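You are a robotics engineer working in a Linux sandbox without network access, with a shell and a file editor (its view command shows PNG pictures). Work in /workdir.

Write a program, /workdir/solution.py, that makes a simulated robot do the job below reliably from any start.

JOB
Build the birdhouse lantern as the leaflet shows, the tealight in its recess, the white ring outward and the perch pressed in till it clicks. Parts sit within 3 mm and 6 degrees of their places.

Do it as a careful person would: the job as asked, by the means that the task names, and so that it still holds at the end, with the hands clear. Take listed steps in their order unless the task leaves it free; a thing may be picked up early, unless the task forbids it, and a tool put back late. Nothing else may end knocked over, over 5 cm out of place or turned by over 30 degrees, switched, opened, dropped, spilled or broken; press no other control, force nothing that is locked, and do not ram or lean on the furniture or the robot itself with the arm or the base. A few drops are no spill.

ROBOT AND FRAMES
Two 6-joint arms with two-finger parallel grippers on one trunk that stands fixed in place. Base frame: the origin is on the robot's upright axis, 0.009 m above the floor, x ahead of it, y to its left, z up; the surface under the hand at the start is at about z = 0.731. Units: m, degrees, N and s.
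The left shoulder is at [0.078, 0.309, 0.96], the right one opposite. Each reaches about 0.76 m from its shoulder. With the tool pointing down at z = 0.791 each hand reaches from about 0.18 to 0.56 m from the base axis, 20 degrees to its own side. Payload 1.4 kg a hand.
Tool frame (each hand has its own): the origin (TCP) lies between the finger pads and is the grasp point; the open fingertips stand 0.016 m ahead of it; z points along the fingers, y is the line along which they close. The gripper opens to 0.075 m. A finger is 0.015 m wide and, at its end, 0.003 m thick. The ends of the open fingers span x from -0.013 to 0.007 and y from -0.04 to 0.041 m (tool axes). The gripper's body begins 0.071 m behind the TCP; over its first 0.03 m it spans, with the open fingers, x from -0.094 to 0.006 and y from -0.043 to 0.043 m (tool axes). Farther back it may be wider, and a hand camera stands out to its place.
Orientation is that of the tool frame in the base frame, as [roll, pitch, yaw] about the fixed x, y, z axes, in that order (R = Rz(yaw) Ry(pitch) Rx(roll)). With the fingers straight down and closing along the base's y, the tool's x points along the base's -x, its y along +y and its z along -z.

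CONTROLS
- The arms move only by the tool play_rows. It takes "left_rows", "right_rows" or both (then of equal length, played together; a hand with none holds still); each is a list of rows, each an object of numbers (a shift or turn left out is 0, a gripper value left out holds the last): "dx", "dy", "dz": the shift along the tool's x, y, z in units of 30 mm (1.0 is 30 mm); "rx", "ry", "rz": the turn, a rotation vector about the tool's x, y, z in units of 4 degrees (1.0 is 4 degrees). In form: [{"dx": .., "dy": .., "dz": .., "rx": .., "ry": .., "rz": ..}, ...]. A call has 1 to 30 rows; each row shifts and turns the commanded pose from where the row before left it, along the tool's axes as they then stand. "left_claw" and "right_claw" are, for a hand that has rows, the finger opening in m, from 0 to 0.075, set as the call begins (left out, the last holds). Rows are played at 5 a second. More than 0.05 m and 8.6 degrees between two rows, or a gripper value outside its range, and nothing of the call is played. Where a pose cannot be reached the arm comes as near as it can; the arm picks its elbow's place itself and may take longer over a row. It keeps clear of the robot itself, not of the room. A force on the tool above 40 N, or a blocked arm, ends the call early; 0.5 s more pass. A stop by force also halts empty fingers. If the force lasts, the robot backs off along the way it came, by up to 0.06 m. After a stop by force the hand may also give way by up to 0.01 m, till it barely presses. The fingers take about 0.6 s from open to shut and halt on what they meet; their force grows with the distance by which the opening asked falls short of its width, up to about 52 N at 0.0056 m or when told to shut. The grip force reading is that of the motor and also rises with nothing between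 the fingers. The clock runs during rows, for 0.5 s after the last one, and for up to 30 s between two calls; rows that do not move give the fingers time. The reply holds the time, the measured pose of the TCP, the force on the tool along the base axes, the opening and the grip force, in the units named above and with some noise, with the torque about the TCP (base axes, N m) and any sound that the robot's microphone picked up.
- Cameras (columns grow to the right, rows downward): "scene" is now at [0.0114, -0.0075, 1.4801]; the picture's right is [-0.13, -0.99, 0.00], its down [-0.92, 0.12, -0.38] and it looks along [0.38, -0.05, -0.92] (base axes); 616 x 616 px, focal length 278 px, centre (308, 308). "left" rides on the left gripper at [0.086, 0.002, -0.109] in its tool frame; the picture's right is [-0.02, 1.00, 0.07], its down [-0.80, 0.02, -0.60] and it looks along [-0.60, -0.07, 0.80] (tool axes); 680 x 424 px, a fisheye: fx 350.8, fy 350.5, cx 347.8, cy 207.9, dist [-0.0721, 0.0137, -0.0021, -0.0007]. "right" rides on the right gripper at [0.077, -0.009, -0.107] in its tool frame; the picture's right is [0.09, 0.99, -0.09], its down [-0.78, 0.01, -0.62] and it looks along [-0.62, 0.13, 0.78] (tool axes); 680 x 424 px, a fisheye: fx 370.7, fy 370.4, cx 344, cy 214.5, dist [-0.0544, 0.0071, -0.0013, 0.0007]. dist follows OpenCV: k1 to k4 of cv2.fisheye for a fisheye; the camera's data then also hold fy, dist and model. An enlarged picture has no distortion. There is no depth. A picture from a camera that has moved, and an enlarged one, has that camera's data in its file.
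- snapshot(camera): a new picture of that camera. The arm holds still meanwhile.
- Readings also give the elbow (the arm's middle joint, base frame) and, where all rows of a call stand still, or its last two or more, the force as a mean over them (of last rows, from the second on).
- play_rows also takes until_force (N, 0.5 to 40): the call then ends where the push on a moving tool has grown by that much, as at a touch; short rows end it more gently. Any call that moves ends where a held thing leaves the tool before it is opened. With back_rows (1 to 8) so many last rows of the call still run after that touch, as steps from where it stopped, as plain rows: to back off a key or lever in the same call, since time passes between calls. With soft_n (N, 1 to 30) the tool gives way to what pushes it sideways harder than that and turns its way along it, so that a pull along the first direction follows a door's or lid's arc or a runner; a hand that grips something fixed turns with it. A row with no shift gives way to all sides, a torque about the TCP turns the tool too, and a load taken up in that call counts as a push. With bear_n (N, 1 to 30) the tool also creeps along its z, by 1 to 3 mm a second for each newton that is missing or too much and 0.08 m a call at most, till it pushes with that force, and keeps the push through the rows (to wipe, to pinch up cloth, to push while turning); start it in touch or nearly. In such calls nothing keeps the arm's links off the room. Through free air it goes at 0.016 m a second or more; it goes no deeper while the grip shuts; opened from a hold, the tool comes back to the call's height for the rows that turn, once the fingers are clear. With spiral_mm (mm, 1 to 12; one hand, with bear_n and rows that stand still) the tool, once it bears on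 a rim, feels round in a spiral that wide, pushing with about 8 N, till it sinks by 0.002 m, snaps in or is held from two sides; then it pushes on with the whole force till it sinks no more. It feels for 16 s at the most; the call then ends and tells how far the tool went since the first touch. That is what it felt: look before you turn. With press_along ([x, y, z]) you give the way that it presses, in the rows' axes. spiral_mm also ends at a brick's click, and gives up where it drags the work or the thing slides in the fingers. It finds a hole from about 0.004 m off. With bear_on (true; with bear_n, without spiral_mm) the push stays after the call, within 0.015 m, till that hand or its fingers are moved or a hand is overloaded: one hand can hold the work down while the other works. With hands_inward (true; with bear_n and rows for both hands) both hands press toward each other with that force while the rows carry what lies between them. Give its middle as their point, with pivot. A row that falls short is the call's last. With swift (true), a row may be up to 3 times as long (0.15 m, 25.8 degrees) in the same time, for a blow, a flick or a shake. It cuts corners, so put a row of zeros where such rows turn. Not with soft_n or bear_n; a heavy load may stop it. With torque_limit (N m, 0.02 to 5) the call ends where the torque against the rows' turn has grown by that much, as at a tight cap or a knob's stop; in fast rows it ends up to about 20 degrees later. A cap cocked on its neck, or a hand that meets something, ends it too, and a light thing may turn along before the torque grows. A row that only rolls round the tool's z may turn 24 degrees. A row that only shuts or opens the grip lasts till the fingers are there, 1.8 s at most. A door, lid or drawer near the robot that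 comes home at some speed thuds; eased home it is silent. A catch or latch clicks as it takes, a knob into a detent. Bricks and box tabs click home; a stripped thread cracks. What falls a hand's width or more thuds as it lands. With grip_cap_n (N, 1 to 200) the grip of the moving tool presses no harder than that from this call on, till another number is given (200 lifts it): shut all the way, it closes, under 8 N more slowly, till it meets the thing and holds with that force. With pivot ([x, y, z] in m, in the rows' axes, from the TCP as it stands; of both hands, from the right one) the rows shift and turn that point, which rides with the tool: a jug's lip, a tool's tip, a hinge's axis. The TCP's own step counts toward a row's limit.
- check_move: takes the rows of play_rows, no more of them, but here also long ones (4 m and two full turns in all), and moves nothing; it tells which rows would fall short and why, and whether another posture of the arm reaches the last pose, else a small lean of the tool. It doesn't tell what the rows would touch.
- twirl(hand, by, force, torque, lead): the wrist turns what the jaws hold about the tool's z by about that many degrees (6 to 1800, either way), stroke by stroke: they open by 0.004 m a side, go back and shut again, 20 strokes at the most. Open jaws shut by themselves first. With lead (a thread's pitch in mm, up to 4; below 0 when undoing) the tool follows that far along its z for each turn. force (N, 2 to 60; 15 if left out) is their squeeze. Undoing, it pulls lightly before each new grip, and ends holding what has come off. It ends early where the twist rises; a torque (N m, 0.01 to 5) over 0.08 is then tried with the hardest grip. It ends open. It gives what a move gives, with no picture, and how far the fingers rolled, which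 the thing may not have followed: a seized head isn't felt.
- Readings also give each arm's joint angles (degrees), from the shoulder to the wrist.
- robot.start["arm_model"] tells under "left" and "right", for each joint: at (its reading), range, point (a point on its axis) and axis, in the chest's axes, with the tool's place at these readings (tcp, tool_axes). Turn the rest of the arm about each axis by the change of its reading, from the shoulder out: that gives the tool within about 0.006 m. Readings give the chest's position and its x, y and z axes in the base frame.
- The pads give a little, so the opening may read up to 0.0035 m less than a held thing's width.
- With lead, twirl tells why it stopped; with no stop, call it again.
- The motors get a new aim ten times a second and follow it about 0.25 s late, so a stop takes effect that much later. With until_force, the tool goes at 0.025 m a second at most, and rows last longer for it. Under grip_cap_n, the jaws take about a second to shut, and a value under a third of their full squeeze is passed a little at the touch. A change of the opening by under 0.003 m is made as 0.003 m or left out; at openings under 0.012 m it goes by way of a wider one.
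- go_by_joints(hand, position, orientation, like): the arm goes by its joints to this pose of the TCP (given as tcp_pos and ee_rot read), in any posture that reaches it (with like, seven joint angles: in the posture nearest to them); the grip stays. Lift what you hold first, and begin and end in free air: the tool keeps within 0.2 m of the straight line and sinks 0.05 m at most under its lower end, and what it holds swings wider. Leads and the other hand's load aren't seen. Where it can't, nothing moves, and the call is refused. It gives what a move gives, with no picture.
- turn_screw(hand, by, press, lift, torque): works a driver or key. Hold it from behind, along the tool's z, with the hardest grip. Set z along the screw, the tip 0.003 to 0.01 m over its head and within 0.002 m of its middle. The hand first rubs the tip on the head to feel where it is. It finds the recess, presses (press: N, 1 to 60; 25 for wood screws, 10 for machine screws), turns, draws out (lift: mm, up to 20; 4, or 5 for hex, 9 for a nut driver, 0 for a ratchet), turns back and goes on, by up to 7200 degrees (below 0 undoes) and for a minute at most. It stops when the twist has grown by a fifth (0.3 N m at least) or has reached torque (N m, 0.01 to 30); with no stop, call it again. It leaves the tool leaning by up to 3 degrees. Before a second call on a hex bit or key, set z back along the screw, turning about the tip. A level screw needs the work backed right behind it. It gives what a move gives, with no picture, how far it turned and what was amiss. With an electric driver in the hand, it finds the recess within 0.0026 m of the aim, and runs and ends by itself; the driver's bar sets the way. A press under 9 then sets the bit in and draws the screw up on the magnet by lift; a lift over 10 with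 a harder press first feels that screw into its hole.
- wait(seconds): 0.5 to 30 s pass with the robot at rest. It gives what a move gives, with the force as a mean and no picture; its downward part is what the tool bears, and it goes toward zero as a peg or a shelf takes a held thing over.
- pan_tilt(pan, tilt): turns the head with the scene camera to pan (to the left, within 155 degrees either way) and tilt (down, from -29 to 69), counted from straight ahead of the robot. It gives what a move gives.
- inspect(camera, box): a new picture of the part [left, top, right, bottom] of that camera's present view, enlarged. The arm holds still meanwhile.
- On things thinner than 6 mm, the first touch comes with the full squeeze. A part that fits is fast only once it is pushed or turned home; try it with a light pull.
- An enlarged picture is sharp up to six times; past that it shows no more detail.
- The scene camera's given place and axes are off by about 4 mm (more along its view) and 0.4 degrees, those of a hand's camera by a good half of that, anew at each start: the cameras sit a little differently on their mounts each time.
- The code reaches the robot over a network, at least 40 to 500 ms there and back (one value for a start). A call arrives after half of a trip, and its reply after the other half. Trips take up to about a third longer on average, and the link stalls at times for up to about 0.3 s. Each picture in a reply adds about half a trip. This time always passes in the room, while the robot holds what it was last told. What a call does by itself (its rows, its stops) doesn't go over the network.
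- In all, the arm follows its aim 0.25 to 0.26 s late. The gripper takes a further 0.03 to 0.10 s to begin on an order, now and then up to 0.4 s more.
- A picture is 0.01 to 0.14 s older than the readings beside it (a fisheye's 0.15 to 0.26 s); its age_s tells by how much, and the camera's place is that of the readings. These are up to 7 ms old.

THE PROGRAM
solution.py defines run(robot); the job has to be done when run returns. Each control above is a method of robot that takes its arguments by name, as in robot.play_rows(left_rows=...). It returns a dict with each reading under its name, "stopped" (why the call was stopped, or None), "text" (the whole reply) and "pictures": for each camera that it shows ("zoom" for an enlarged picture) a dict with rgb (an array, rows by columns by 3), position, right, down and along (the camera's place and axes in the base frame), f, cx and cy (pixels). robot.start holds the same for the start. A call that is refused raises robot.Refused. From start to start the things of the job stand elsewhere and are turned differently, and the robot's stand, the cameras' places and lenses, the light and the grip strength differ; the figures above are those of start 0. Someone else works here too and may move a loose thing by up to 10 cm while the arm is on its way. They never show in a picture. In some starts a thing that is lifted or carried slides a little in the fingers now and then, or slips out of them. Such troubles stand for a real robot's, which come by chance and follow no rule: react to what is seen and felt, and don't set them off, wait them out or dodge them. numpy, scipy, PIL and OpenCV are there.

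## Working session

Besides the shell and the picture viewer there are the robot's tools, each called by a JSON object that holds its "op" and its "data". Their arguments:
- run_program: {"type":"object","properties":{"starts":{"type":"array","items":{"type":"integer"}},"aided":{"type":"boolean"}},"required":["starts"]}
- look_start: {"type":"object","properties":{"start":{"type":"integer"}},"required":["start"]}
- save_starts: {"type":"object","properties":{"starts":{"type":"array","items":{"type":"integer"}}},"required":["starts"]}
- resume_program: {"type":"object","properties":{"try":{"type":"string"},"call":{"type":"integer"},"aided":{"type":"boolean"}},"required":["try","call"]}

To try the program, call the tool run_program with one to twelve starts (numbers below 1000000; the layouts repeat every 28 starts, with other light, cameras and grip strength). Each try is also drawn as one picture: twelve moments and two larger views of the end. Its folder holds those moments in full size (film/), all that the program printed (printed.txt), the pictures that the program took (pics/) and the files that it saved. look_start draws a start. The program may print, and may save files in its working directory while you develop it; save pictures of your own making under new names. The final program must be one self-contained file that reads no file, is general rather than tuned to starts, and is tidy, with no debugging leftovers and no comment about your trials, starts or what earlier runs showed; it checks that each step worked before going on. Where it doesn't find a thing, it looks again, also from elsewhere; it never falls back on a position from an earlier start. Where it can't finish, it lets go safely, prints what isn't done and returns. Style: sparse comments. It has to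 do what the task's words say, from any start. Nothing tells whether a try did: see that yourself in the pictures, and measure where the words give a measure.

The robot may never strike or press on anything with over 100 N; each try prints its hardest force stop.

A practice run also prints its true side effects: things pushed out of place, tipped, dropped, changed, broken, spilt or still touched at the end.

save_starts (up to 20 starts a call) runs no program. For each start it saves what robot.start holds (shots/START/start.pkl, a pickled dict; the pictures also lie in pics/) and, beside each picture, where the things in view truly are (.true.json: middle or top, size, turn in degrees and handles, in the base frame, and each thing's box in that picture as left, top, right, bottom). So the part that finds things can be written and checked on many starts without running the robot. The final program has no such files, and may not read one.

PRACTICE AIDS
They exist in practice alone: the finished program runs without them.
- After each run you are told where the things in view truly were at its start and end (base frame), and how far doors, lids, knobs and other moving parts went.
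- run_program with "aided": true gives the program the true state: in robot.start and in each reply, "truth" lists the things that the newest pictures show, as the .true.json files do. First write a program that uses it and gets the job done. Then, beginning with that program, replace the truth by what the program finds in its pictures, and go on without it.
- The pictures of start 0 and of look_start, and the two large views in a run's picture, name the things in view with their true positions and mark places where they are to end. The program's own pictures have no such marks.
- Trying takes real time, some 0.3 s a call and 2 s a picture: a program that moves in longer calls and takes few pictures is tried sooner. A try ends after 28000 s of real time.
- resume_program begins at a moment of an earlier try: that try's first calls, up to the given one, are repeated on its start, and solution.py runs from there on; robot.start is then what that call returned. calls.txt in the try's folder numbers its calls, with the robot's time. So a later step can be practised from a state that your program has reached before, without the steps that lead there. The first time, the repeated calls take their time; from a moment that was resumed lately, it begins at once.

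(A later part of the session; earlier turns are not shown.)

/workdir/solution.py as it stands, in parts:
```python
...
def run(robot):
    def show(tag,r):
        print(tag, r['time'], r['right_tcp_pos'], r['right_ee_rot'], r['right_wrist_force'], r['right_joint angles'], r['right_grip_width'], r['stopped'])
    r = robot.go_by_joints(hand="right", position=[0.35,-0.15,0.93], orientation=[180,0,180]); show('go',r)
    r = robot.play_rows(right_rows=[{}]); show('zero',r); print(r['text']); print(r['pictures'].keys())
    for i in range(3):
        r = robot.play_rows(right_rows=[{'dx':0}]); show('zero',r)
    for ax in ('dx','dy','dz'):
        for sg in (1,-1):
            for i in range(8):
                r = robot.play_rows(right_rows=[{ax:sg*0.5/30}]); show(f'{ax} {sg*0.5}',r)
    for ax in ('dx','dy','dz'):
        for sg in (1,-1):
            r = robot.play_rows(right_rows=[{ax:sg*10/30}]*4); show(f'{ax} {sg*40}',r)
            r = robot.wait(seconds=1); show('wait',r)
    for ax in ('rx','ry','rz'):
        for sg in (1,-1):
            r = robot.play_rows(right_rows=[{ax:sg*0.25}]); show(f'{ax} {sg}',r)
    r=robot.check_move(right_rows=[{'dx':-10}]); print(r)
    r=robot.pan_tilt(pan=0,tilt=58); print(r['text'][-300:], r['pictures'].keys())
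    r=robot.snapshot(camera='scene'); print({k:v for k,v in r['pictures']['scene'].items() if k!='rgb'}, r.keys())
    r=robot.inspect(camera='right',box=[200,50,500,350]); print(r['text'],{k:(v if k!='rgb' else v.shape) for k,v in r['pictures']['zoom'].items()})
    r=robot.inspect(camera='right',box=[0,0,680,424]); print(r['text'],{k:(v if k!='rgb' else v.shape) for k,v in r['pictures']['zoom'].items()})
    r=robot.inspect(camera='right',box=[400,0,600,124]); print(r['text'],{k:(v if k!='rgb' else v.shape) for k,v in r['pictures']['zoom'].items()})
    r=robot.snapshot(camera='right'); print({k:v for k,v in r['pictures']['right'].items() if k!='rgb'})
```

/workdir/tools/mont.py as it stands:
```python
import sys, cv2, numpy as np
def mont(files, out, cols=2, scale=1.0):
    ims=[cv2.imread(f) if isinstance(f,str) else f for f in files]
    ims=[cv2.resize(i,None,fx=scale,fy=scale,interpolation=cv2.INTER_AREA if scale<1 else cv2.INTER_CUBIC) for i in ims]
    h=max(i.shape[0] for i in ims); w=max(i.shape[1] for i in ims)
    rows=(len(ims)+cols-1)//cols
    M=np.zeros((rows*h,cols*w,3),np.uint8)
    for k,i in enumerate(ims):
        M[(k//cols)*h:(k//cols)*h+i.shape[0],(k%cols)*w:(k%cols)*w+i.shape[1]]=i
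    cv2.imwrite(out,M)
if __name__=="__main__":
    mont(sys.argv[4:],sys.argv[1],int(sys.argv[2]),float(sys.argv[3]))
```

```bash
cd /workdir; cat > src/a_core.py <<'EOF'
"""Builds the birdhouse lantern: tealight, posts, walls, perch, roof and bird."""
import itertools

import cv2
import numpy as np
from scipy.spatial.transform import Rotation

HANDS = ("left", "right")
SIDE = {"left": 1.0, "right": -1.0}
X, Y, Z = np.eye(3)
DEG = np.pi / 180


class Trouble(Exception):
    """A step did not work."""


# ---------------------------------------------------------------- poses

def unit(v):
    v = np.asarray(v, float)
    return v / np.maximum(np.linalg.norm(v, axis=-1, keepdims=True), 1e-12)


def turn(vector):
    return Rotation.from_rotvec(np.array(vector, float)).as_matrix()


def turn_vector(R):
    return Rotation.from_matrix(np.array(R)).as_rotvec()


def pose(p=(0, 0, 0), R=np.eye(3)):
    p, R = np.asarray(p, float), np.asarray(R, float)
    T = np.zeros(np.broadcast_shapes(p.shape[:-1], R.shape[:-2]) + (4, 4))
    T[..., :3, :3], T[..., :3, 3], T[..., 3, 3] = R, p, 1
    return T


def upright(p, yaw):
    return pose(p, turn(Z * yaw))


def inverse(T):
    R = np.swapaxes(T[..., :3, :3], -1, -2)
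    return pose(-(R @ T[..., :3, 3:])[..., 0], R)


def apply(T, points):
    points = np.asarray(points, float)
    if points.ndim == 1:
        return T[..., :3, :3] @ points + T[..., :3, 3]
    return points @ np.swapaxes(T[..., :3, :3], -1, -2) + T[..., None, :3, 3]


def shifted(T, shift):
    return pose(T[..., :3, 3] + shift, T[..., :3, :3])


def nudged(T, step):
    """T shifted by step[:3] and turned about its own origin by step[3:], in base axes."""
    return pose(T[:3, 3] + step[:3], turn(step[3:]) @ T[:3, :3])


def gap(A, B):
    """The step that takes A to B."""
    return np.r_[B[:3, 3] - A[:3, 3], turn_vector(B[:3, :3] @ A[:3, :3].T)]


def yaw_of(T):
    return np.arctan2(T[1, 0], T[0, 0])


def lean_of(T):
    return np.arccos(np.clip(T[..., 2, 2], -1, 1))


def wrap(angle, period=2 * np.pi):
    return (angle + period / 2) % period - period / 2


def norm(v):
    return np.linalg.norm(v, axis=-1)


# ---------------------------------------------------------------- arm kinematics

DOWN = np.diag([-1.0, 1.0, -1.0])
UPPER_ARM, FOREARM, FOREARM_BEND = 0.264, np.hypot(0.245, 0.06), np.arctan2(0.245, 0.06)
SHOULDER_OUT, WRIST_LINK = 0.02, 0.074
WRIST_TO_TCP = np.array([0.044, 0, 0.1663])
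JOINT_LOW = np.array([-100, -88, -88, -178, -88, -118]) * DEG
JOINT_HIGH = np.array([100, 118, 85, -2, 88, 118]) * DEG


def arm_base(hand):
    return np.array([0.06, 0.3 * SIDE[hand], 0.96])


def joints_of(hand, T):
    """Joint angles for tool poses T, and how far the elbow is from stretching out (m)."""
    R = T[..., :3, :3]
    w = T[..., :3, 3] - R @ WRIST_TO_TCP - arm_base(hand)
    swing = np.arctan2(w[..., 1], w[..., 0])
    c, s = np.cos(swing)[..., None], np.sin(swing)[..., None]
    M = R @ DOWN
    out, across = c * M[..., 0, :] + s * M[..., 1, :], c * M[..., 1, :] - s * M[..., 0, :]
    pitch = np.arctan2(out[..., 2], M[..., 2, 2])
    side = -np.arcsin(np.clip(across[..., 2], -1, 1))
    roll = np.arctan2(across[..., 0], across[..., 1])
    r = np.hypot(w[..., 0], w[..., 1]) + WRIST_LINK * np.sin(pitch) - SHOULDER_OUT
    h = w[..., 2] + WRIST_LINK * np.cos(pitch)
    d = np.hypot(r, h)
    bend = np.arccos(np.clip((d * d - UPPER_ARM ** 2 - FOREARM ** 2) / (2 * UPPER_ARM * FOREARM), -1, 1))
    lift = np.arctan2(r, h) - np.arctan2(FOREARM * np.sin(bend), UPPER_ARM + FOREARM * np.cos(bend))
    elbow = bend - FOREARM_BEND
    q = np.stack([swing, lift, elbow, wrap(pitch - lift - elbow), side, roll], -1)
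    return q, UPPER_ARM + FOREARM - d


def arm_points(hand, q):
    """Shoulder, elbow and both wrist joints for joint angles q."""
    out = np.stack([np.cos(q[..., 0]), np.sin(q[..., 0]), 0 * q[..., 0]], -1)
    points = [arm_base(hand) + SHOULDER_OUT * out]
    angles = (q[..., 1], q[..., 1] + q[..., 2] + FOREARM_BEND, q[..., 1:4].sum(-1) + np.pi)
    for length, a in zip((UPPER_ARM, FOREARM, WRIST_LINK), angles):
        points.append(points[-1] + length * (np.sin(a)[..., None] * out + np.cos(a)[..., None] * Z))
    return np.stack(points, -2)


def joint_axes(hand, T):
    """A point on each joint's axis and that axis, with the tool at T."""
    q = joints_of(hand, T)[0]
    shoulder, elbow, wrist, knuckle = arm_points(hand, q)
    across = turn(Z * q[0]) @ Y
    side = turn(Z * q[0]) @ turn(Y * q[1:4].sum()) @ X
    return (np.array([arm_base(hand), shoulder, elbow, wrist, knuckle, knuckle]),
            np.array([Z, across, across, across, side, -T[:3, 2]]))


def joint_room(hand, T):
    """How far the poses T are inside the arm's range, as an angle; below 0 where out of reach."""
    q, slack = joints_of(hand, T)
    room = np.minimum(q - JOINT_LOW, JOINT_HIGH - q).min(-1)
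    return np.minimum(room, (slack - 0.002) * 8)


# ---------------------------------------------------------------- cameras

class View:
    """A picture with its lens and the pose of its camera."""

    def __init__(self, picture):
        self.rgb = np.asarray(picture["rgb"])
        axes = np.column_stack([picture["right"], picture["down"], picture["along"]])
        self.T = pose(picture["position"], turn(turn_vector(axes)))
        self.f = np.array([picture["f"], picture.get("fy", picture["f"])])
        self.centre = np.array([picture["cx"], picture["cy"]]) - 0.5
        self.dist = picture.get("dist") if picture.get("model") == "fisheye" else None
        self.size = np.array(self.rgb.shape[1::-1])

    def pixels(self, local):
        flat = local[..., :2] / np.maximum(local[..., 2:], 1e-4)
        if self.dist is not None:
            r = np.maximum(norm(flat), 1e-9)
            a = np.arctan(r)
            flat = flat * (a * np.polyval([*self.dist[::-1], 1], a * a) / r)[..., None]
        return flat * self.f + self.centre

    def project(self, points):
        return self.pixels((points - self.T[:3, 3]) @ self.T[:3, :3])

    def rays(self, uv):
        flat = (np.asarray(uv, float) - self.centre) / self.f
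        if self.dist is not None:
            r = np.maximum(norm(flat), 1e-9)
            a = r.copy()
            for _ in range(8):
                a = r / np.polyval([*self.dist[::-1], 1], a * a)
            flat = flat * (np.tan(np.minimum(a, 1.5)) / r)[..., None]
        return unit(np.concatenate([flat, np.ones_like(flat[..., :1])], -1)) @ self.T[:3, :3].T

    def on_level(self, uv, z):
        rays = self.rays(uv)
        return self.T[:3, 3] + rays * ((z - self.T[2, 3]) / rays[..., 2])[..., None]

    def shows(self, uv, margin=0):
        return np.all((uv >= margin) & (uv <= self.size - 1 - margin), -1)
EOF
cat > tools/build.sh <<'EOF'
#!/bin/bash
# usage: build.sh files...  -> solution.py
cd /workdir; cat "$@" > solution.py; python3 -m py_compile solution.py && wc -l solution.py
EOF
chmod +x tools/build.sh; mkdir -p exp; cat > exp/calib.py <<'EOF'

import pickle
def box_of(view, pts, zoom_max=6):
    uv=view.project(pts); lo,hi=uv.min(0),uv.max(0)
    c=(lo+hi)/2; half=max((hi-lo).max()/2, view.size.max()/zoom_max/2)
    lo=np.clip(c-half,0,view.size-2); hi=np.clip(c+half,2,view.size)
    return [int(lo[0]),int(lo[1]),int(np.ceil(hi[0])),int(np.ceil(hi[1]))]
def go(robot,hand,T):
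    return robot.go_by_joints(hand=hand,position=[float(v) for v in T[:3,3]],orientation=[float(v) for v in Rotation.from_matrix(T[:3,:3]).as_euler('xyz',degrees=True)])
def park(hand):
    return pose([0.2,0.58*SIDE[hand],1.05],turn(Z*SIDE[hand]*63*DEG)@DOWN)
def run(robot):
    N=14
    data={'start':{k:v for k,v in robot.start.items()},'zoom':{},'hand':[], 'mosaic':[]}
    truth=robot.start['truth']
    print(type(truth), truth if isinstance(truth,dict) and len(str(truth))<300 else str(truth)[:300])
    things=truth['things'] if isinstance(truth,dict) and 'things' in truth else truth
    for h in HANDS: go(robot,h,park(h))
    r=robot.snapshot(camera='scene'); sc=View(r['pictures']['scene']); data['scene']=r['pictures']['scene']; data['truth']=r.get('truth')
    cube=np.array(list(itertools.product((-1,1),repeat=3)))
    def cen(names): return np.mean([t['centre'] for t in things if t['name'] in names],0)
    for key,names,half in (('floor',['birdhouse floor'],[.11,.11,.01]),('posts',['corner post'],[.08,.08,.05]),('walls',['low wall','gable wall','entrance wall'],[.11,.13,.06]),('roof',['roof'],[.11,.11,.04]),('bird',['wooden bird'],[.03]*3),('perch',['perch'],[.03]*3),('light',['battery tealight'],[.03]*3)):
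        data['zoom'][key]=robot.inspect(camera='scene',box=box_of(sc,cen(names)+cube*half))['pictures']['zoom']
    c=cen(['birdhouse floor'])
    rng=np.random.default_rng(1)
    for h in HANDS:
        n=0
        while n<N:
            radial=np.arctan2(*(c-arm_base(h))[1::-1])
            R=turn(Z*radial)@turn([rng.uniform(-40,40)*DEG,rng.uniform(-45,15)*DEG,0])@turn(Z*rng.uniform(-110,110)*DEG)@DOWN
            T=pose(c-R@np.array([0.0,0,rng.uniform(0.14,0.25)]),R)
            if joint_room(h,T)<5*DEG or T[2,3]<0.92: continue
            try: go(robot,h,T)
            except robot.Refused as e:
                print('refused',e); continue
            n+=1
            r=robot.wait(seconds=0.5)
            p=robot.snapshot(camera=h)['pictures'][h]
            data['hand'].append((h,r,p))
        go(robot,h,park(h))
    pickle.dump(data,open('data.pkl','wb'))
EOF
tools/build.sh src/a_core.py exp/calib.py; python3 - <<'EOF'
import sys,pickle; sys.path.insert(0,'/workdir')
from solution import *
for s in (0,5):
    d=pickle.load(open(f'/workdir/shots/{s}/start.pkl','rb'))
    for h in HANDS:
        T=pose(d[h+'_tcp_pos'],Rotation.from_euler('xyz',d[h+'_ee_rot'],degrees=True).as_matrix())
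        q=joints_of(h,T)[0]; print(np.round(q/DEG,1),d[h+'_joint angles'],arm_points(h,q)[1].round(4),d[h+'_elbow'])
EOF
```

```text
229 solution.py
[ 25.6   5.3   4.3  -9.8   0.5 -25.4] [-25.6, 5.4, 0.0, 94.2, 80.2, 90.4, -25.4] [0.0999 0.3191 1.2229] [0.1001, 0.3191, 1.223]
[  7.9  17.6   0.9 -18.5   0.3  -7.6] [7.9, 17.5, 0.0, 90.9, 71.4, 89.8, 7.6] [ 0.1587 -0.2864  1.2117] [0.159, -0.2862, 1.212]
[-19.9  18.7  -3.8 -15.2   0.3  19.6] [19.9, 18.7, 0.0, 86.1, 74.9, 90.3, 19.6] [0.1585 0.2643 1.21  ] [0.1589, 0.2639, 1.21]
[-28.    4.9   3.2  -8.2  -0.4  27.7] [-28.0, 4.9, 0.0, 93.2, 81.8, 90.4, -27.7] [ 0.0975 -0.32    1.223 ] [0.0971, -0.32, 1.2231]
```

{"op": "run_program", "data": {"starts": [0,28,5], "aided": true}}

```text
start 0: the program crashed; ended at 0 s after 1 calls; force stops 0; side effects: none; picture: runs/007_start0/film.png
truly, at the start (base frame, m): birdhouse floor middle [0.311, -0.108, 0.74], turned 170.0 degrees; corner post middle [0.56, 0.193, 0.785], turned 153.0 degrees; corner post middle [0.625, 0.167, 0.785], turned 159.0 degrees; corner post middle [0.537, 0.134, 0.785], turned 69.0 degrees; corner post middle [0.602, 0.108, 0.785], turned 162.0 degrees; entrance wall middle [0.544, -0.217, 0.802], turned -112.0 degrees; low wall middle [0.481, -0.191, 0.779], turned 68.0 degrees; low wall middle [0.436, -0.302, 0.779], turned 68.0 degrees; gable wall middle [0.499, -0.327, 0.802], turned -112.0 degrees; roof middle [0.367, 0.125, 0.771], turned -35.0 degrees; wooden bird middle [0.588, -0.051, 0.757], turned -135.0 degrees; battery tealight middle [0.311, -0.298, 0.751], turned 70.0 degrees; perch middle [0.327, -0.216, 0.738], turned -100.0 degrees; wall rack middle [0.492, -0.26, 0.741], turned -112.0 degrees; warp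 roller middle [0.344, 0.355, 0.747], turned 22.0 degrees; bead cup middle [0.382, 0.517, 0.742], turned -46.0 degrees
truly, at the end (base frame, m): birdhouse floor middle [0.311, -0.108, 0.74], turned 170.0 degrees; corner post middle [0.56, 0.193, 0.785], turned 153.0 degrees; corner post middle [0.625, 0.167, 0.785], turned 159.0 degrees; corner post middle [0.537, 0.134, 0.785], turned 69.0 degrees; corner post middle [0.602, 0.108, 0.785], turned 162.0 degrees; entrance wall middle [0.544, -0.217, 0.802], turned -112.0 degrees; low wall middle [0.481, -0.191, 0.779], turned 68.0 degrees; low wall middle [0.436, -0.302, 0.779], turned 68.0 degrees; gable wall middle [0.499, -0.327, 0.802], turned -112.0 degrees; roof middle [0.367, 0.125, 0.771], turned -35.0 degrees; wooden bird middle [0.588, -0.051, 0.757], turned -135.0 degrees; battery tealight middle [0.311, -0.298, 0.751], turned 70.0 degrees; perch middle [0.327, -0.216, 0.738], turned -100.0 degrees; wall rack middle [0.492, -0.26, 0.741], turned -112.0 degrees; warp roller middle [0.344, 0.355, 0.747], turned 22.0 degrees; bead cup middle [0.382, 0.517, 0.742], turned -46.0 degrees
<class 'list'> [{'name': 'birdhouse floor', 'centre': [0.311, -0.108, 0.74], 'size': [0.16, 0.143, 0.017], 'yaw': 170.0, 'tilt': 0, 'foot_top_z': [0.731, 0.748]}, {'name': 'corner post', 'centre': [0.56, 0.193, 0.785], 'size': [0.021, 0.021, 0.097], 'yaw': 153.0, 'tilt': 0, 'foot_top_z': [0.736, 0.833]}, {'name': 
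Traceback (most recent call last):
  File "solution.py", line 206, in run
    for h in HANDS: go(robot,h,park(h))
                    ~~^^^^^^^^^^^^^^^^^
  File "solution.py", line 197, in go
    return robot.go_by_joints(hand=hand,position=[float(v) for v in T[:3,3]],orientation=[float(v) for v in Rotation.from_matrix(T[:3,:3]).as_euler('xyz',degrees=True)])
           ~~~~~~~~~~~~~~~~~~^^^^^^^^^^^^^^^^^^^^^^^^^^^^^^^^^^^^^^^^^^^^^^^^^^^^^^^^^^^^^^^^^^^^^^^^^^^^^^^^^^^^^^^^^^^^^^^^^^^^^^^^^^^^^^^^^^^^^^^^^^^^^^^^^^^^^^^^^^^^
Refused: it found no way there; nothing moved

start 28: the program crashed; ended at 0 s after 1 calls; force stops 0; side effects: none; picture: runs/007_start28/film.png
truly, at the start (base frame, m): birdhouse floor middle [0.311, -0.108, 0.74], turned 170.0 degrees; corner post middle [0.56, 0.193, 0.785], turned 153.0 degrees; corner post middle [0.625, 0.168, 0.785], turned 159.0 degrees; corner post middle [0.537, 0.134, 0.785], turned 69.0 degrees; corner post middle [0.602, 0.108, 0.785], turned 162.0 degrees; entrance wall middle [0.544, -0.217, 0.802], turned -112.0 degrees; low wall middle [0.481, -0.191, 0.779], turned 68.0 degrees; low wall middle [0.436, -0.302, 0.779], turned 68.0 degrees; gable wall middle [0.499, -0.327, 0.802], turned -112.0 degrees; roof middle [0.367, 0.125, 0.771], turned -35.0 degrees; wooden bird middle [0.588, -0.051, 0.757], turned -135.0 degrees; battery tealight middle [0.311, -0.298, 0.751], turned 70.0 degrees; perch middle [0.328, -0.216, 0.738], turned -100.0 degrees; warp roller middle [0.344, 0.355, 0.747], turned 22.0 degrees; bead cup middle [0.382, 0.517, 0.742], turned -46.0 degrees; warp roller middle [0.426, 0.345, 0.747], turned 19.0 degrees
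truly, at the end (base frame, m): birdhouse floor middle [0.311, -0.108, 0.74], turned 170.0 degrees; corner post middle [0.56, 0.193, 0.785], turned 153.0 degrees; corner post middle [0.625, 0.168, 0.785], turned 159.0 degrees; corner post middle [0.537, 0.134, 0.785], turned 69.0 degrees; corner post middle [0.602, 0.108, 0.785], turned 162.0 degrees; entrance wall middle [0.544, -0.217, 0.802], turned -112.0 degrees; low wall middle [0.481, -0.191, 0.779], turned 68.0 degrees; low wall middle [0.436, -0.302, 0.779], turned 68.0 degrees; gable wall middle [0.499, -0.327, 0.802], turned -112.0 degrees; roof middle [0.367, 0.125, 0.771], turned -35.0 degrees; wooden bird middle [0.588, -0.051, 0.757], turned -135.0 degrees; battery tealight middle [0.311, -0.298, 0.751], turned 70.0 degrees; perch middle [0.328, -0.216, 0.738], turned -100.0 degrees; warp roller middle [0.344, 0.355, 0.747], turned 22.0 degrees; bead cup middle [0.382, 0.517, 0.742], turned -46.0 degrees; warp roller middle [0.426, 0.345, 0.747], turned 19.0 degrees
<class 'list'> [{'name': 'birdhouse floor', 'centre': [0.311, -0.108, 0.74], 'size': [0.16, 0.143, 0.017], 'yaw': 170.0, 'tilt': 0, 'foot_top_z': [0.731, 0.748]}, {'name': 'corner post', 'centre': [0.56, 0.193, 0.785], 'size': [0.021, 0.021, 0.097], 'yaw': 153.0, 'tilt': 0, 'foot_top_z': [0.736, 0.833]}, {'name': 
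Traceback (most recent call last):
  File "solution.py", line 206, in run
    for h in HANDS: go(robot,h,park(h))
                    ~~^^^^^^^^^^^^^^^^^
  File "solution.py", line 197, in go
    return robot.go_by_joints(hand=hand,position=[float(v) for v in T[:3,3]],orientation=[float(v) for v in Rotation.from_matrix(T[:3,:3]).as_euler('xyz',degrees=True)])
           ~~~~~~~~~~~~~~~~~~^^^^^^^^^^^^^^^^^^^^^^^^^^^^^^^^^^^^^^^^^^^^^^^^^^^^^^^^^^^^^^^^^^^^^^^^^^^^^^^^^^^^^^^^^^^^^^^^^^^^^^^^^^^^^^^^^^^^^^^^^^^^^^^^^^^^^^^^^^^^
Refused: it found no way there; nothing moved

start 5: the program crashed; ended at 0 s after 1 calls; force stops 0; side effects: none; picture: runs/007_start5/film.png
truly, at the start (base frame, m): birdhouse floor middle [0.367, -0.013, 0.754], turned 86.0 degrees; corner post middle [0.547, 0.338, 0.797], turned -96.0 degrees; corner post middle [0.615, 0.338, 0.797], turned -85.0 degrees; corner post middle [0.547, 0.277, 0.797], turned 90.0 degrees; corner post middle [0.615, 0.277, 0.797], turned -180.0 degrees; entrance wall middle [0.59, -0.033, 0.814], turned -86.0 degrees; low wall middle [0.524, -0.037, 0.792], turned 94.0 degrees; low wall middle [0.532, -0.152, 0.792], turned 94.0 degrees; gable wall middle [0.597, -0.147, 0.814], turned -86.0 degrees; roof middle [0.396, 0.235, 0.784], turned 116.0 degrees; wooden bird middle [0.475, -0.254, 0.77], turned 73.0 degrees; battery tealight middle [0.497, 0.065, 0.764], turned 15.0 degrees; perch middle [0.42, -0.177, 0.753], turned -74.0 degrees; warp roller middle [0.388, 0.407, 0.761], turned -27.0 degrees; post rack middle [0.581, 0.256, 0.754], turned -90.0 degrees; napkin holder middle [0.457, -0.493, 0.759], turned -75.0 degrees
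truly, at the end (base frame, m): birdhouse floor middle [0.367, -0.013, 0.754], turned 86.0 degrees; corner post middle [0.547, 0.338, 0.797], turned -96.0 degrees; corner post middle [0.615, 0.338, 0.797], turned -85.0 degrees; corner post middle [0.547, 0.277, 0.797], turned 90.0 degrees; corner post middle [0.615, 0.277, 0.797], turned -180.0 degrees; entrance wall middle [0.59, -0.033, 0.814], turned -86.0 degrees; low wall middle [0.524, -0.037, 0.792], turned 94.0 degrees; low wall middle [0.532, -0.152, 0.792], turned 94.0 degrees; gable wall middle [0.597, -0.147, 0.814], turned -86.0 degrees; roof middle [0.396, 0.235, 0.784], turned 116.0 degrees; wooden bird middle [0.475, -0.254, 0.77], turned 73.0 degrees; battery tealight middle [0.497, 0.065, 0.764], turned 15.0 degrees; perch middle [0.42, -0.177, 0.753], turned -74.0 degrees; warp roller middle [0.388, 0.407, 0.761], turned -27.0 degrees; post rack middle [0.581, 0.256, 0.754], turned -90.0 degrees; napkin holder middle [0.457, -0.493, 0.759], turned -75.0 degrees
<class 'list'> [{'name': 'birdhouse floor', 'centre': [0.367, -0.013, 0.754], 'size': [0.154, 0.137, 0.016], 'yaw': 86.0, 'tilt': 0, 'foot_top_z': [0.745, 0.762]}, {'name': 'corner post', 'centre': [0.547, 0.338, 0.797], 'size': [0.021, 0.021, 0.094], 'yaw': -96.0, 'tilt': 0, 'foot_top_z': [0.75, 0.844]}, {'name':
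Traceback (most recent call last):
  File "solution.py", line 206, in run
    for h in HANDS: go(robot,h,park(h))
                    ~~^^^^^^^^^^^^^^^^^
  File "solution.py", line 197, in go
    return robot.go_by_joints(hand=hand,position=[float(v) for v in T[:3,3]],orientation=[float(v) for v in Rotation.from_matrix(T[:3,:3]).as_euler('xyz',degrees=True)])
           ~~~~~~~~~~~~~~~~~~^^^^^^^^^^^^^^^^^^^^^^^^^^^^^^^^^^^^^^^^^^^^^^^^^^^^^^^^^^^^^^^^^^^^^^^^^^^^^^^^^^^^^^^^^^^^^^^^^^^^^^^^^^^^^^^^^^^^^^^^^^^^^^^^^^^^^^^^^^^^
Refused: it found no way there; nothing moved
```

```bash
cd /workdir; python3 - <<'EOF'
s=open('src/a_core.py').read()
s=s.replace('''def joint_axes(hand, T):''','''def tool_at(hand, q):
    angles = np.stack([q[..., 0], q[..., 1:4].sum(-1), q[..., 4]], -1)
    R = Rotation.from_euler("ZYX", angles).as_matrix() @ turn(q[..., 5:] * Z) @ DOWN
    return pose(arm_points(hand, q)[..., 3, :] + R @ WRIST_TO_TCP, R)


def joint_axes(hand, T):''')
open('src/a_core.py','w').write(s)
EOF
cat > exp/base.py <<'EOF'

import pickle
def box_of(view, pts, zoom_max=6):
    uv=view.project(pts); lo,hi=uv.min(0),uv.max(0)
    c=(lo+hi)/2; half=max((hi-lo).max()/2, view.size.max()/zoom_max/2)
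    lo=np.clip(c-half,0,view.size-2); hi=np.clip(c+half,2,view.size)
    return [int(lo[0]),int(lo[1]),int(np.ceil(hi[0])),int(np.ceil(hi[1]))]
def park(hand):
    return pose([0.2,0.58*SIDE[hand],1.03],turn(Z*SIDE[hand]*63*DEG)@DOWN)
def tool_of(r,h):
    return pose(r[h+'_tcp_pos'],Rotation.from_euler('xyz',r[h+'_ee_rot'],degrees=True).as_matrix())
cube=np.array(list(itertools.product((-1,1),repeat=3)))
class Mover:
    def __init__(self,robot):
        self.robot=robot; self.aim={h:tool_of(robot.start,h) for h in HANDS}; self.r=robot.start
    def play(self,h,path,**kw):
        rows=[]
        for T in path:
            D=inverse(self.aim[h])@T; self.aim[h]=T
            rows.append(dict(zip(('dx','dy','dz','rx','ry','rz'),map(float,np.r_[D[:3,3]/0.03,turn_vector(D[:3,:3])/(4*DEG)]))))
        for i in range(0,len(rows),30):
            self.r=self.robot.play_rows(**{h+'_rows':rows[i:i+30]},**kw)
        M=tool_of(self.r,h); g=gap(self.aim[h],M)
        if self.r['stopped'] or norm(g[:3])>0.006: print('MOVE',h,self.r['stopped'],np.round(g[:3]*1000,1),np.round(g[3:]/DEG,1))
        self.aim[h]=nudged(self.aim[h],g*(1 if self.r['stopped'] or kw.keys()&{'until_force','bear_n','soft_n'} else 0.3))
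        return self.r
    def go(self,h,T):
        a,b=joints_of(h,self.aim[h])[0],joints_of(h,T)[0]
        for n in range(1,99):
            P=tool_at(h,a+(b-a)*np.linspace(0,1,n+1)[:,None])
            G=np.array([gap(u,v) for u,v in zip(P,P[1:])])
            if norm(G[:,:3]).max()<0.045 and norm(G[:,3:]).max()<8*DEG: break
        return self.play(h,list(P[1:])+[T])
    def line(self,h,T,step=0.02,**kw):
        A=self.aim[h]; g=gap(A,T); n=int(max(norm(g[:3])/step,norm(g[3:])/(6*DEG)))+1
        return self.play(h,[nudged(A,g*k/n) for k in range(1,n+1)],**kw)
    def claw(self,h,w,**kw):
        self.r=self.robot.play_rows(**{h+'_rows':[{}],h+'_claw':w},**kw); return self.r
EOF
cat > exp/calib.py <<'EOF'
def run(robot):
    N=14
    m=Mover(robot)
    data={'start':{k:v for k,v in robot.start.items()},'zoom':{},'hand':[], 'mosaic':[]}
    things=robot.start['truth']
    for h in HANDS: m.go(h,park(h))
    r=robot.snapshot(camera='scene'); sc=View(r['pictures']['scene']); data['scene']=r['pictures']['scene']; data['truth']=r.get('truth')
    def cen(names): return np.mean([t['centre'] for t in things if t['name'] in names],0)
    for key,names,half in (('floor',['birdhouse floor'],[.11,.11,.01]),('posts',['corner post'],[.08,.08,.05]),('walls',['low wall','gable wall','entrance wall'],[.11,.13,.06]),('roof',['roof'],[.11,.11,.04]),('bird',['wooden bird'],[.03]*3),('perch',['perch'],[.03]*3),('light',['battery tealight'],[.03]*3)):
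        data['zoom'][key]=robot.inspect(camera='scene',box=box_of(sc,cen(names)+cube*half))['pictures']['zoom']
    c=cen(['birdhouse floor'])
    rng=np.random.default_rng(1)
    for h in HANDS:
        n=0
        while n<N:
            radial=np.arctan2(*(c-arm_base(h))[1::-1])
            R=turn(Z*radial)@turn([rng.uniform(-40,40)*DEG,rng.uniform(-45,15)*DEG,0])@turn(Z*rng.uniform(-110,110)*DEG)@DOWN
            T=pose(c-R@np.array([0.0,0,rng.uniform(0.14,0.25)]),R)
            if joint_room(h,T)<5*DEG or T[2,3]<0.92: continue
            r=m.go(h,T)
            n+=1
            p=robot.snapshot(camera=h)['pictures'][h]
            data['hand'].append((h,r,p))
        m.go(h,park(h))
    pickle.dump(data,open('data.pkl','wb'))
EOF
tools/build.sh src/a_core.py exp/base.py exp/calib.py
```

```text
257 solution.py
```

{"op": "run_program", "data": {"starts": [0], "aided": true}}

```text
start 0: the program ran to its end; ended at 98 s after 68 calls; force stops 0; side effects: none; picture: runs/008_start0/film.png
truly, at the start (base frame, m): birdhouse floor middle [0.311, -0.108, 0.74], turned 170.0 degrees; corner post middle [0.56, 0.193, 0.785], turned 153.0 degrees; corner post middle [0.625, 0.167, 0.785], turned 159.0 degrees; corner post middle [0.537, 0.134, 0.785], turned 69.0 degrees; corner post middle [0.602, 0.108, 0.785], turned 162.0 degrees; entrance wall middle [0.544, -0.217, 0.802], turned -112.0 degrees; low wall middle [0.481, -0.191, 0.779], turned 68.0 degrees; low wall middle [0.436, -0.302, 0.779], turned 68.0 degrees; gable wall middle [0.499, -0.327, 0.802], turned -112.0 degrees; roof middle [0.367, 0.125, 0.771], turned -35.0 degrees; wooden bird middle [0.588, -0.051, 0.757], turned -135.0 degrees; battery tealight middle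 [0.311, -0.298, 0.751], turned 70.0 degrees; perch middle [0.327, -0.216, 0.738], turned -100.0 degrees; wall rack middle [0.492, -0.26, 0.741], turned -112.0 degrees; warp roller middle [0.344, 0.355, 0.747], turned 22.0 degrees; bead cup middle [0.382, 0.517, 0.742], turned -46.0 degrees
truly, at the end (base frame, m): birdhouse floor middle [0.311, -0.108, 0.74], turned 170.0 degrees; corner post middle [0.56, 0.193, 0.785], turned 153.0 degrees; corner post middle [0.625, 0.167, 0.785], turned 159.0 degrees; corner post middle [0.537, 0.134, 0.785], turned 69.0 degrees; corner post middle [0.602, 0.108, 0.785], turned 162.0 degrees; entrance wall middle [0.544, -0.217, 0.802], turned -112.0 degrees; low wall middle [0.481, -0.191, 0.779], turned 68.0 degrees; low wall middle [0.436, -0.302, 0.779], turned 68.0 degrees; gable wall middle [0.499, -0.327, 0.802], turned -112.0 degrees; roof middle [0.367, 0.125, 0.771], turned -35.0 degrees; wooden bird middle [0.588, -0.051, 0.757], turned -135.0 degrees; battery tealight middle [0.311, -0.298, 0.751], turned 70.0 degrees; perch middle [0.327, -0.216, 0.738], turned -100.0 degrees; napkin holder middle [0.315, -0.53, 0.745], turned -96.0 degrees; bead cup middle [0.382, 0.517, 0.742], turned -46.0 degrees; thumb nut middle [0.417, 0.64, 0.739], turned -66.0 degrees
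MOVE left None [ 23.9 -25.7  -6.4] [  0.5   0.  -12.1]
MOVE right None [ 43.7  24.9 -11.4] [-0.4 -0.   7.8]
MOVE left None [-72.3  -8.   -5.3] [ 0.4  0.1 -8.2]
MOVE left None [-56.6 -10.   -4.7] [-0.1  0.3 -5.9]
MOVE left None [-35.2  -9.   -4.2] [ 0.5 -0.5 -4.2]
MOVE left None [-21.2 -13.1  -1.8] [ 0.  -0.3 -2.3]
MOVE left None [-16.9  -5.4  -2.6] [-0.   0.4 -2.3]
MOVE left None [-13.8  -4.2  -0.4] [-0.3  0.5 -1.1]
MOVE left None [-9.5 -3.3  0.5] [-0.3  0.1 -1.2]
MOVE left None [-5.8 -1.4 -0.6] [ 0.4 -0.5 -0.2]
MOVE left None [ 40.  -16.   -8.2] [  2.1   1.1 -10.4]
MOVE right None [-13.6  21.7 -10.5] [-0.1  0.   5.9]
MOVE right None [-10.   16.9  -5.2] [ 0.4 -0.3  4.1]
MOVE right None [-8.6  8.2 -4.7] [-0.3  0.2  2.8]
MOVE right None [-2.8  7.7 -3.5] [-0.6  0.3  1.3]
MOVE right None [-3.8  7.4 -0.9] [ 0.4 -0.4  1.3]
MOVE right None [45.6 30.7 -8.2] [-1.1  0.3  6. ]
```

```bash
cd /workdir; cat > exp/t.py <<'EOF'
def run(robot):
    m=Mover(robot)
    for h in HANDS:
      for ang in (30,40,50,60,80,-60,-80,-100):
        for rad,z in ((0.3,1.03),(0.4,0.95)):
            a=ang*SIDE[h]*DEG
            T=pose(arm_base(h)*[1,1,0]+[rad*np.cos(a),rad*np.sin(a),z],turn(Z*a)@DOWN)
            D=inverse(m.aim[h])@T
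            row=dict(zip(('dx','dy','dz','rx','ry','rz'),map(float,np.r_[D[:3,3]/0.03,turn_vector(D[:3,:3])/(4*DEG)])))
            print(h,ang,rad,robot.check_move(**{h+'_rows':[row]})['text'][:200])
      break
    r=m.go('left',park('left')); print(r['text'][:420], r['text'][-200:])
EOF
tools/build.sh src/a_core.py exp/base.py exp/t.py
```

```text
244 solution.py
```

{"op": "run_program", "data": {"starts": [0]}}

```text
start 0: the program ran to its end; ended at 3 s after 17 calls; force stops 0; side effects: none; picture: runs/009_start0/film.png
truly, at the start (base frame, m): birdhouse floor middle [0.311, -0.108, 0.74], turned 170.0 degrees; corner post middle [0.56, 0.193, 0.785], turned 153.0 degrees; corner post middle [0.625, 0.167, 0.785], turned 159.0 degrees; corner post middle [0.537, 0.134, 0.785], turned 69.0 degrees; corner post middle [0.602, 0.108, 0.785], turned 162.0 degrees; entrance wall middle [0.544, -0.217, 0.802], turned -112.0 degrees; low wall middle [0.481, -0.191, 0.779], turned 68.0 degrees; low wall middle [0.436, -0.302, 0.779], turned 68.0 degrees; gable wall middle [0.499, -0.327, 0.802], turned -112.0 degrees; roof middle [0.367, 0.125, 0.771], turned -35.0 degrees; wooden bird middle [0.588, -0.051, 0.757], turned -135.0 degrees; battery tealight middle [0.311, -0.298, 0.751], turned 70.0 degrees; perch middle [0.327, -0.216, 0.738], turned -100.0 degrees; wall rack middle [0.492, -0.26, 0.741], turned -112.0 degrees; warp roller middle [0.344, 0.355, 0.747], turned 22.0 degrees; bead cup middle [0.382, 0.517, 0.742], turned -46.0 degrees
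truly, at the end (base frame, m): birdhouse floor middle [0.311, -0.108, 0.74], turned 170.0 degrees; corner post middle [0.56, 0.193, 0.785], turned 153.0 degrees; corner post middle [0.625, 0.167, 0.785], turned 159.0 degrees; corner post middle [0.537, 0.134, 0.785], turned 69.0 degrees; corner post middle [0.602, 0.108, 0.785], turned 162.0 degrees; entrance wall middle [0.544, -0.217, 0.802], turned -112.0 degrees; low wall middle [0.481, -0.191, 0.779], turned 68.0 degrees; low wall middle [0.436, -0.302, 0.779], turned 68.0 degrees; gable wall middle [0.499, -0.327, 0.802], turned -112.0 degrees; roof middle [0.367, 0.125, 0.771], turned -35.0 degrees; wooden bird middle [0.588, -0.051, 0.757], turned -135.0 degrees; battery tealight middle [0.311, -0.298, 0.751], turned 70.0 degrees; perch middle [0.327, -0.216, 0.738], turned -100.0 degrees; wall rack middle [0.492, -0.26, 0.741], turned -112.0 degrees; bead cup middle [0.382, 0.517, 0.742], turned -46.0 degrees; bead handle middle [0.504, -0.479, 0.749], turned -17.0 degrees
int 4 at its end (1 is at the shoulder); short by 0.008 m and 4.0 degrees; no clear posture reaches the last pose from here; it does with the tool turned by
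left 40 0.4 every row is in reach
left 50 0.3 left hand would fall short: row 1 (row 1: joint 4 at its end (1 is at the shoulder); short by 0.013 m and 6.0 degrees; no clear posture reaches the last pose from here; it does with the tool turned by
left 50 0.4 every row is in reach
left 60 0.3 left hand would fall short: row 1 (row 1: joint 4 at its end (1 is at the shoulder); short by 0.015 m and 6.0 degrees; no clear posture reaches the last pose from here; it does with the tool turned by
left 60 0.4 every row is in reach
left 80 0.3 left hand would fall short: row 1 (row 1: joint 4 at its end (1 is at the shoulder); short by 0.013 m and 4.0 degrees; no clear posture reaches the last pose from here; it does with the tool turned by
left 80 0.4 every row is in reach
left -60 0.3 left hand would fall short: row 1 (row 1: joint 4 at its end (1 is at the shoulder); short by 0.013 m and 2.0 degrees; no clear posture reaches the last pose from here; it does with the tool turned by
left -60 0.4 every row is in reach
left -80 0.3 left hand would fall short: row 1 (row 1: joint 4 at its end (1 is at the shoulder); short by 0.012 m and 2.0 degrees; no clear posture reaches the last pose from here; it does with the tool turned by
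left -80 0.4 every row is in reach
left -100 0.3 left hand would fall short: row 1 (row 1: the arm would meet the robot's body; short by 0.066 m and 13.0 degrees; no clear posture reaches the last pose from here)
left -100 0.4 left hand would fall short: row 1 (row 1: the arm would meet the robot's body; short by 0.116 m and 19.0 degrees; no clear posture reaches the last pose from here; it does with the tool turned by [3.0
MOVE left None [ 24.6 -26.3  -6.6] [  0.7  -0.1 -11.9]
time: 3.1
left_tcp_pos: [0.2246, 0.5537, 1.0234]
left_ee_rot: [179.7, 0.6, -128.9]
left_wrist_force: [1.6, 2.1, 0.3]
left_wrist_torque: [0.0, -0.02, 0.0]
left_grip_width: 0.075
left_grasp_force: 0.2
left_joint angles: [-56.1, 16.9, 0.0, 75.1, 87.4, 90.3, -5.0]
left_elbow: [0.1141, 0.38, 1.213]
left hand out of reach, approached as far as the arm can: row 7 (row 7: joint 4 at its end (1 is at the shoulder); short by 0  1.212]
left joints allow a turn about the tool's z of: [110.0, -130.0]
chest position: [0.0, 0.0001, 0.96]
chest axes: [[1.0, 0.0, 0.0], [0.0, 1.0, 0.0], [0.0, 0.0, 1.0]]
head pan, tilt: [-7.4, 67.6]
```

```bash
cd /workdir; sed -i 's/0.58\*SIDE\[hand\],1.03\]/0.58*SIDE[hand],0.98]/; s/(1 if self.r\[.stopped.\] or/(1 if self.r["stopped"] or "out of reach" in self.r["text"] or/' exp/base.py; python3 - <<'EOF'
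import pickle,sys
sys.path.insert(0,'tools')
from mont import mont
d=pickle.load(open('runs/008_start0/data.pkl','rb'))
mont([d['hand'][i][2]['rgb'][:,:,::-1] for i in (4,7,9,12,16,19,22,25,27)],'tmp/a.png',3,0.8)
EOF
```

```text
(no output)
```

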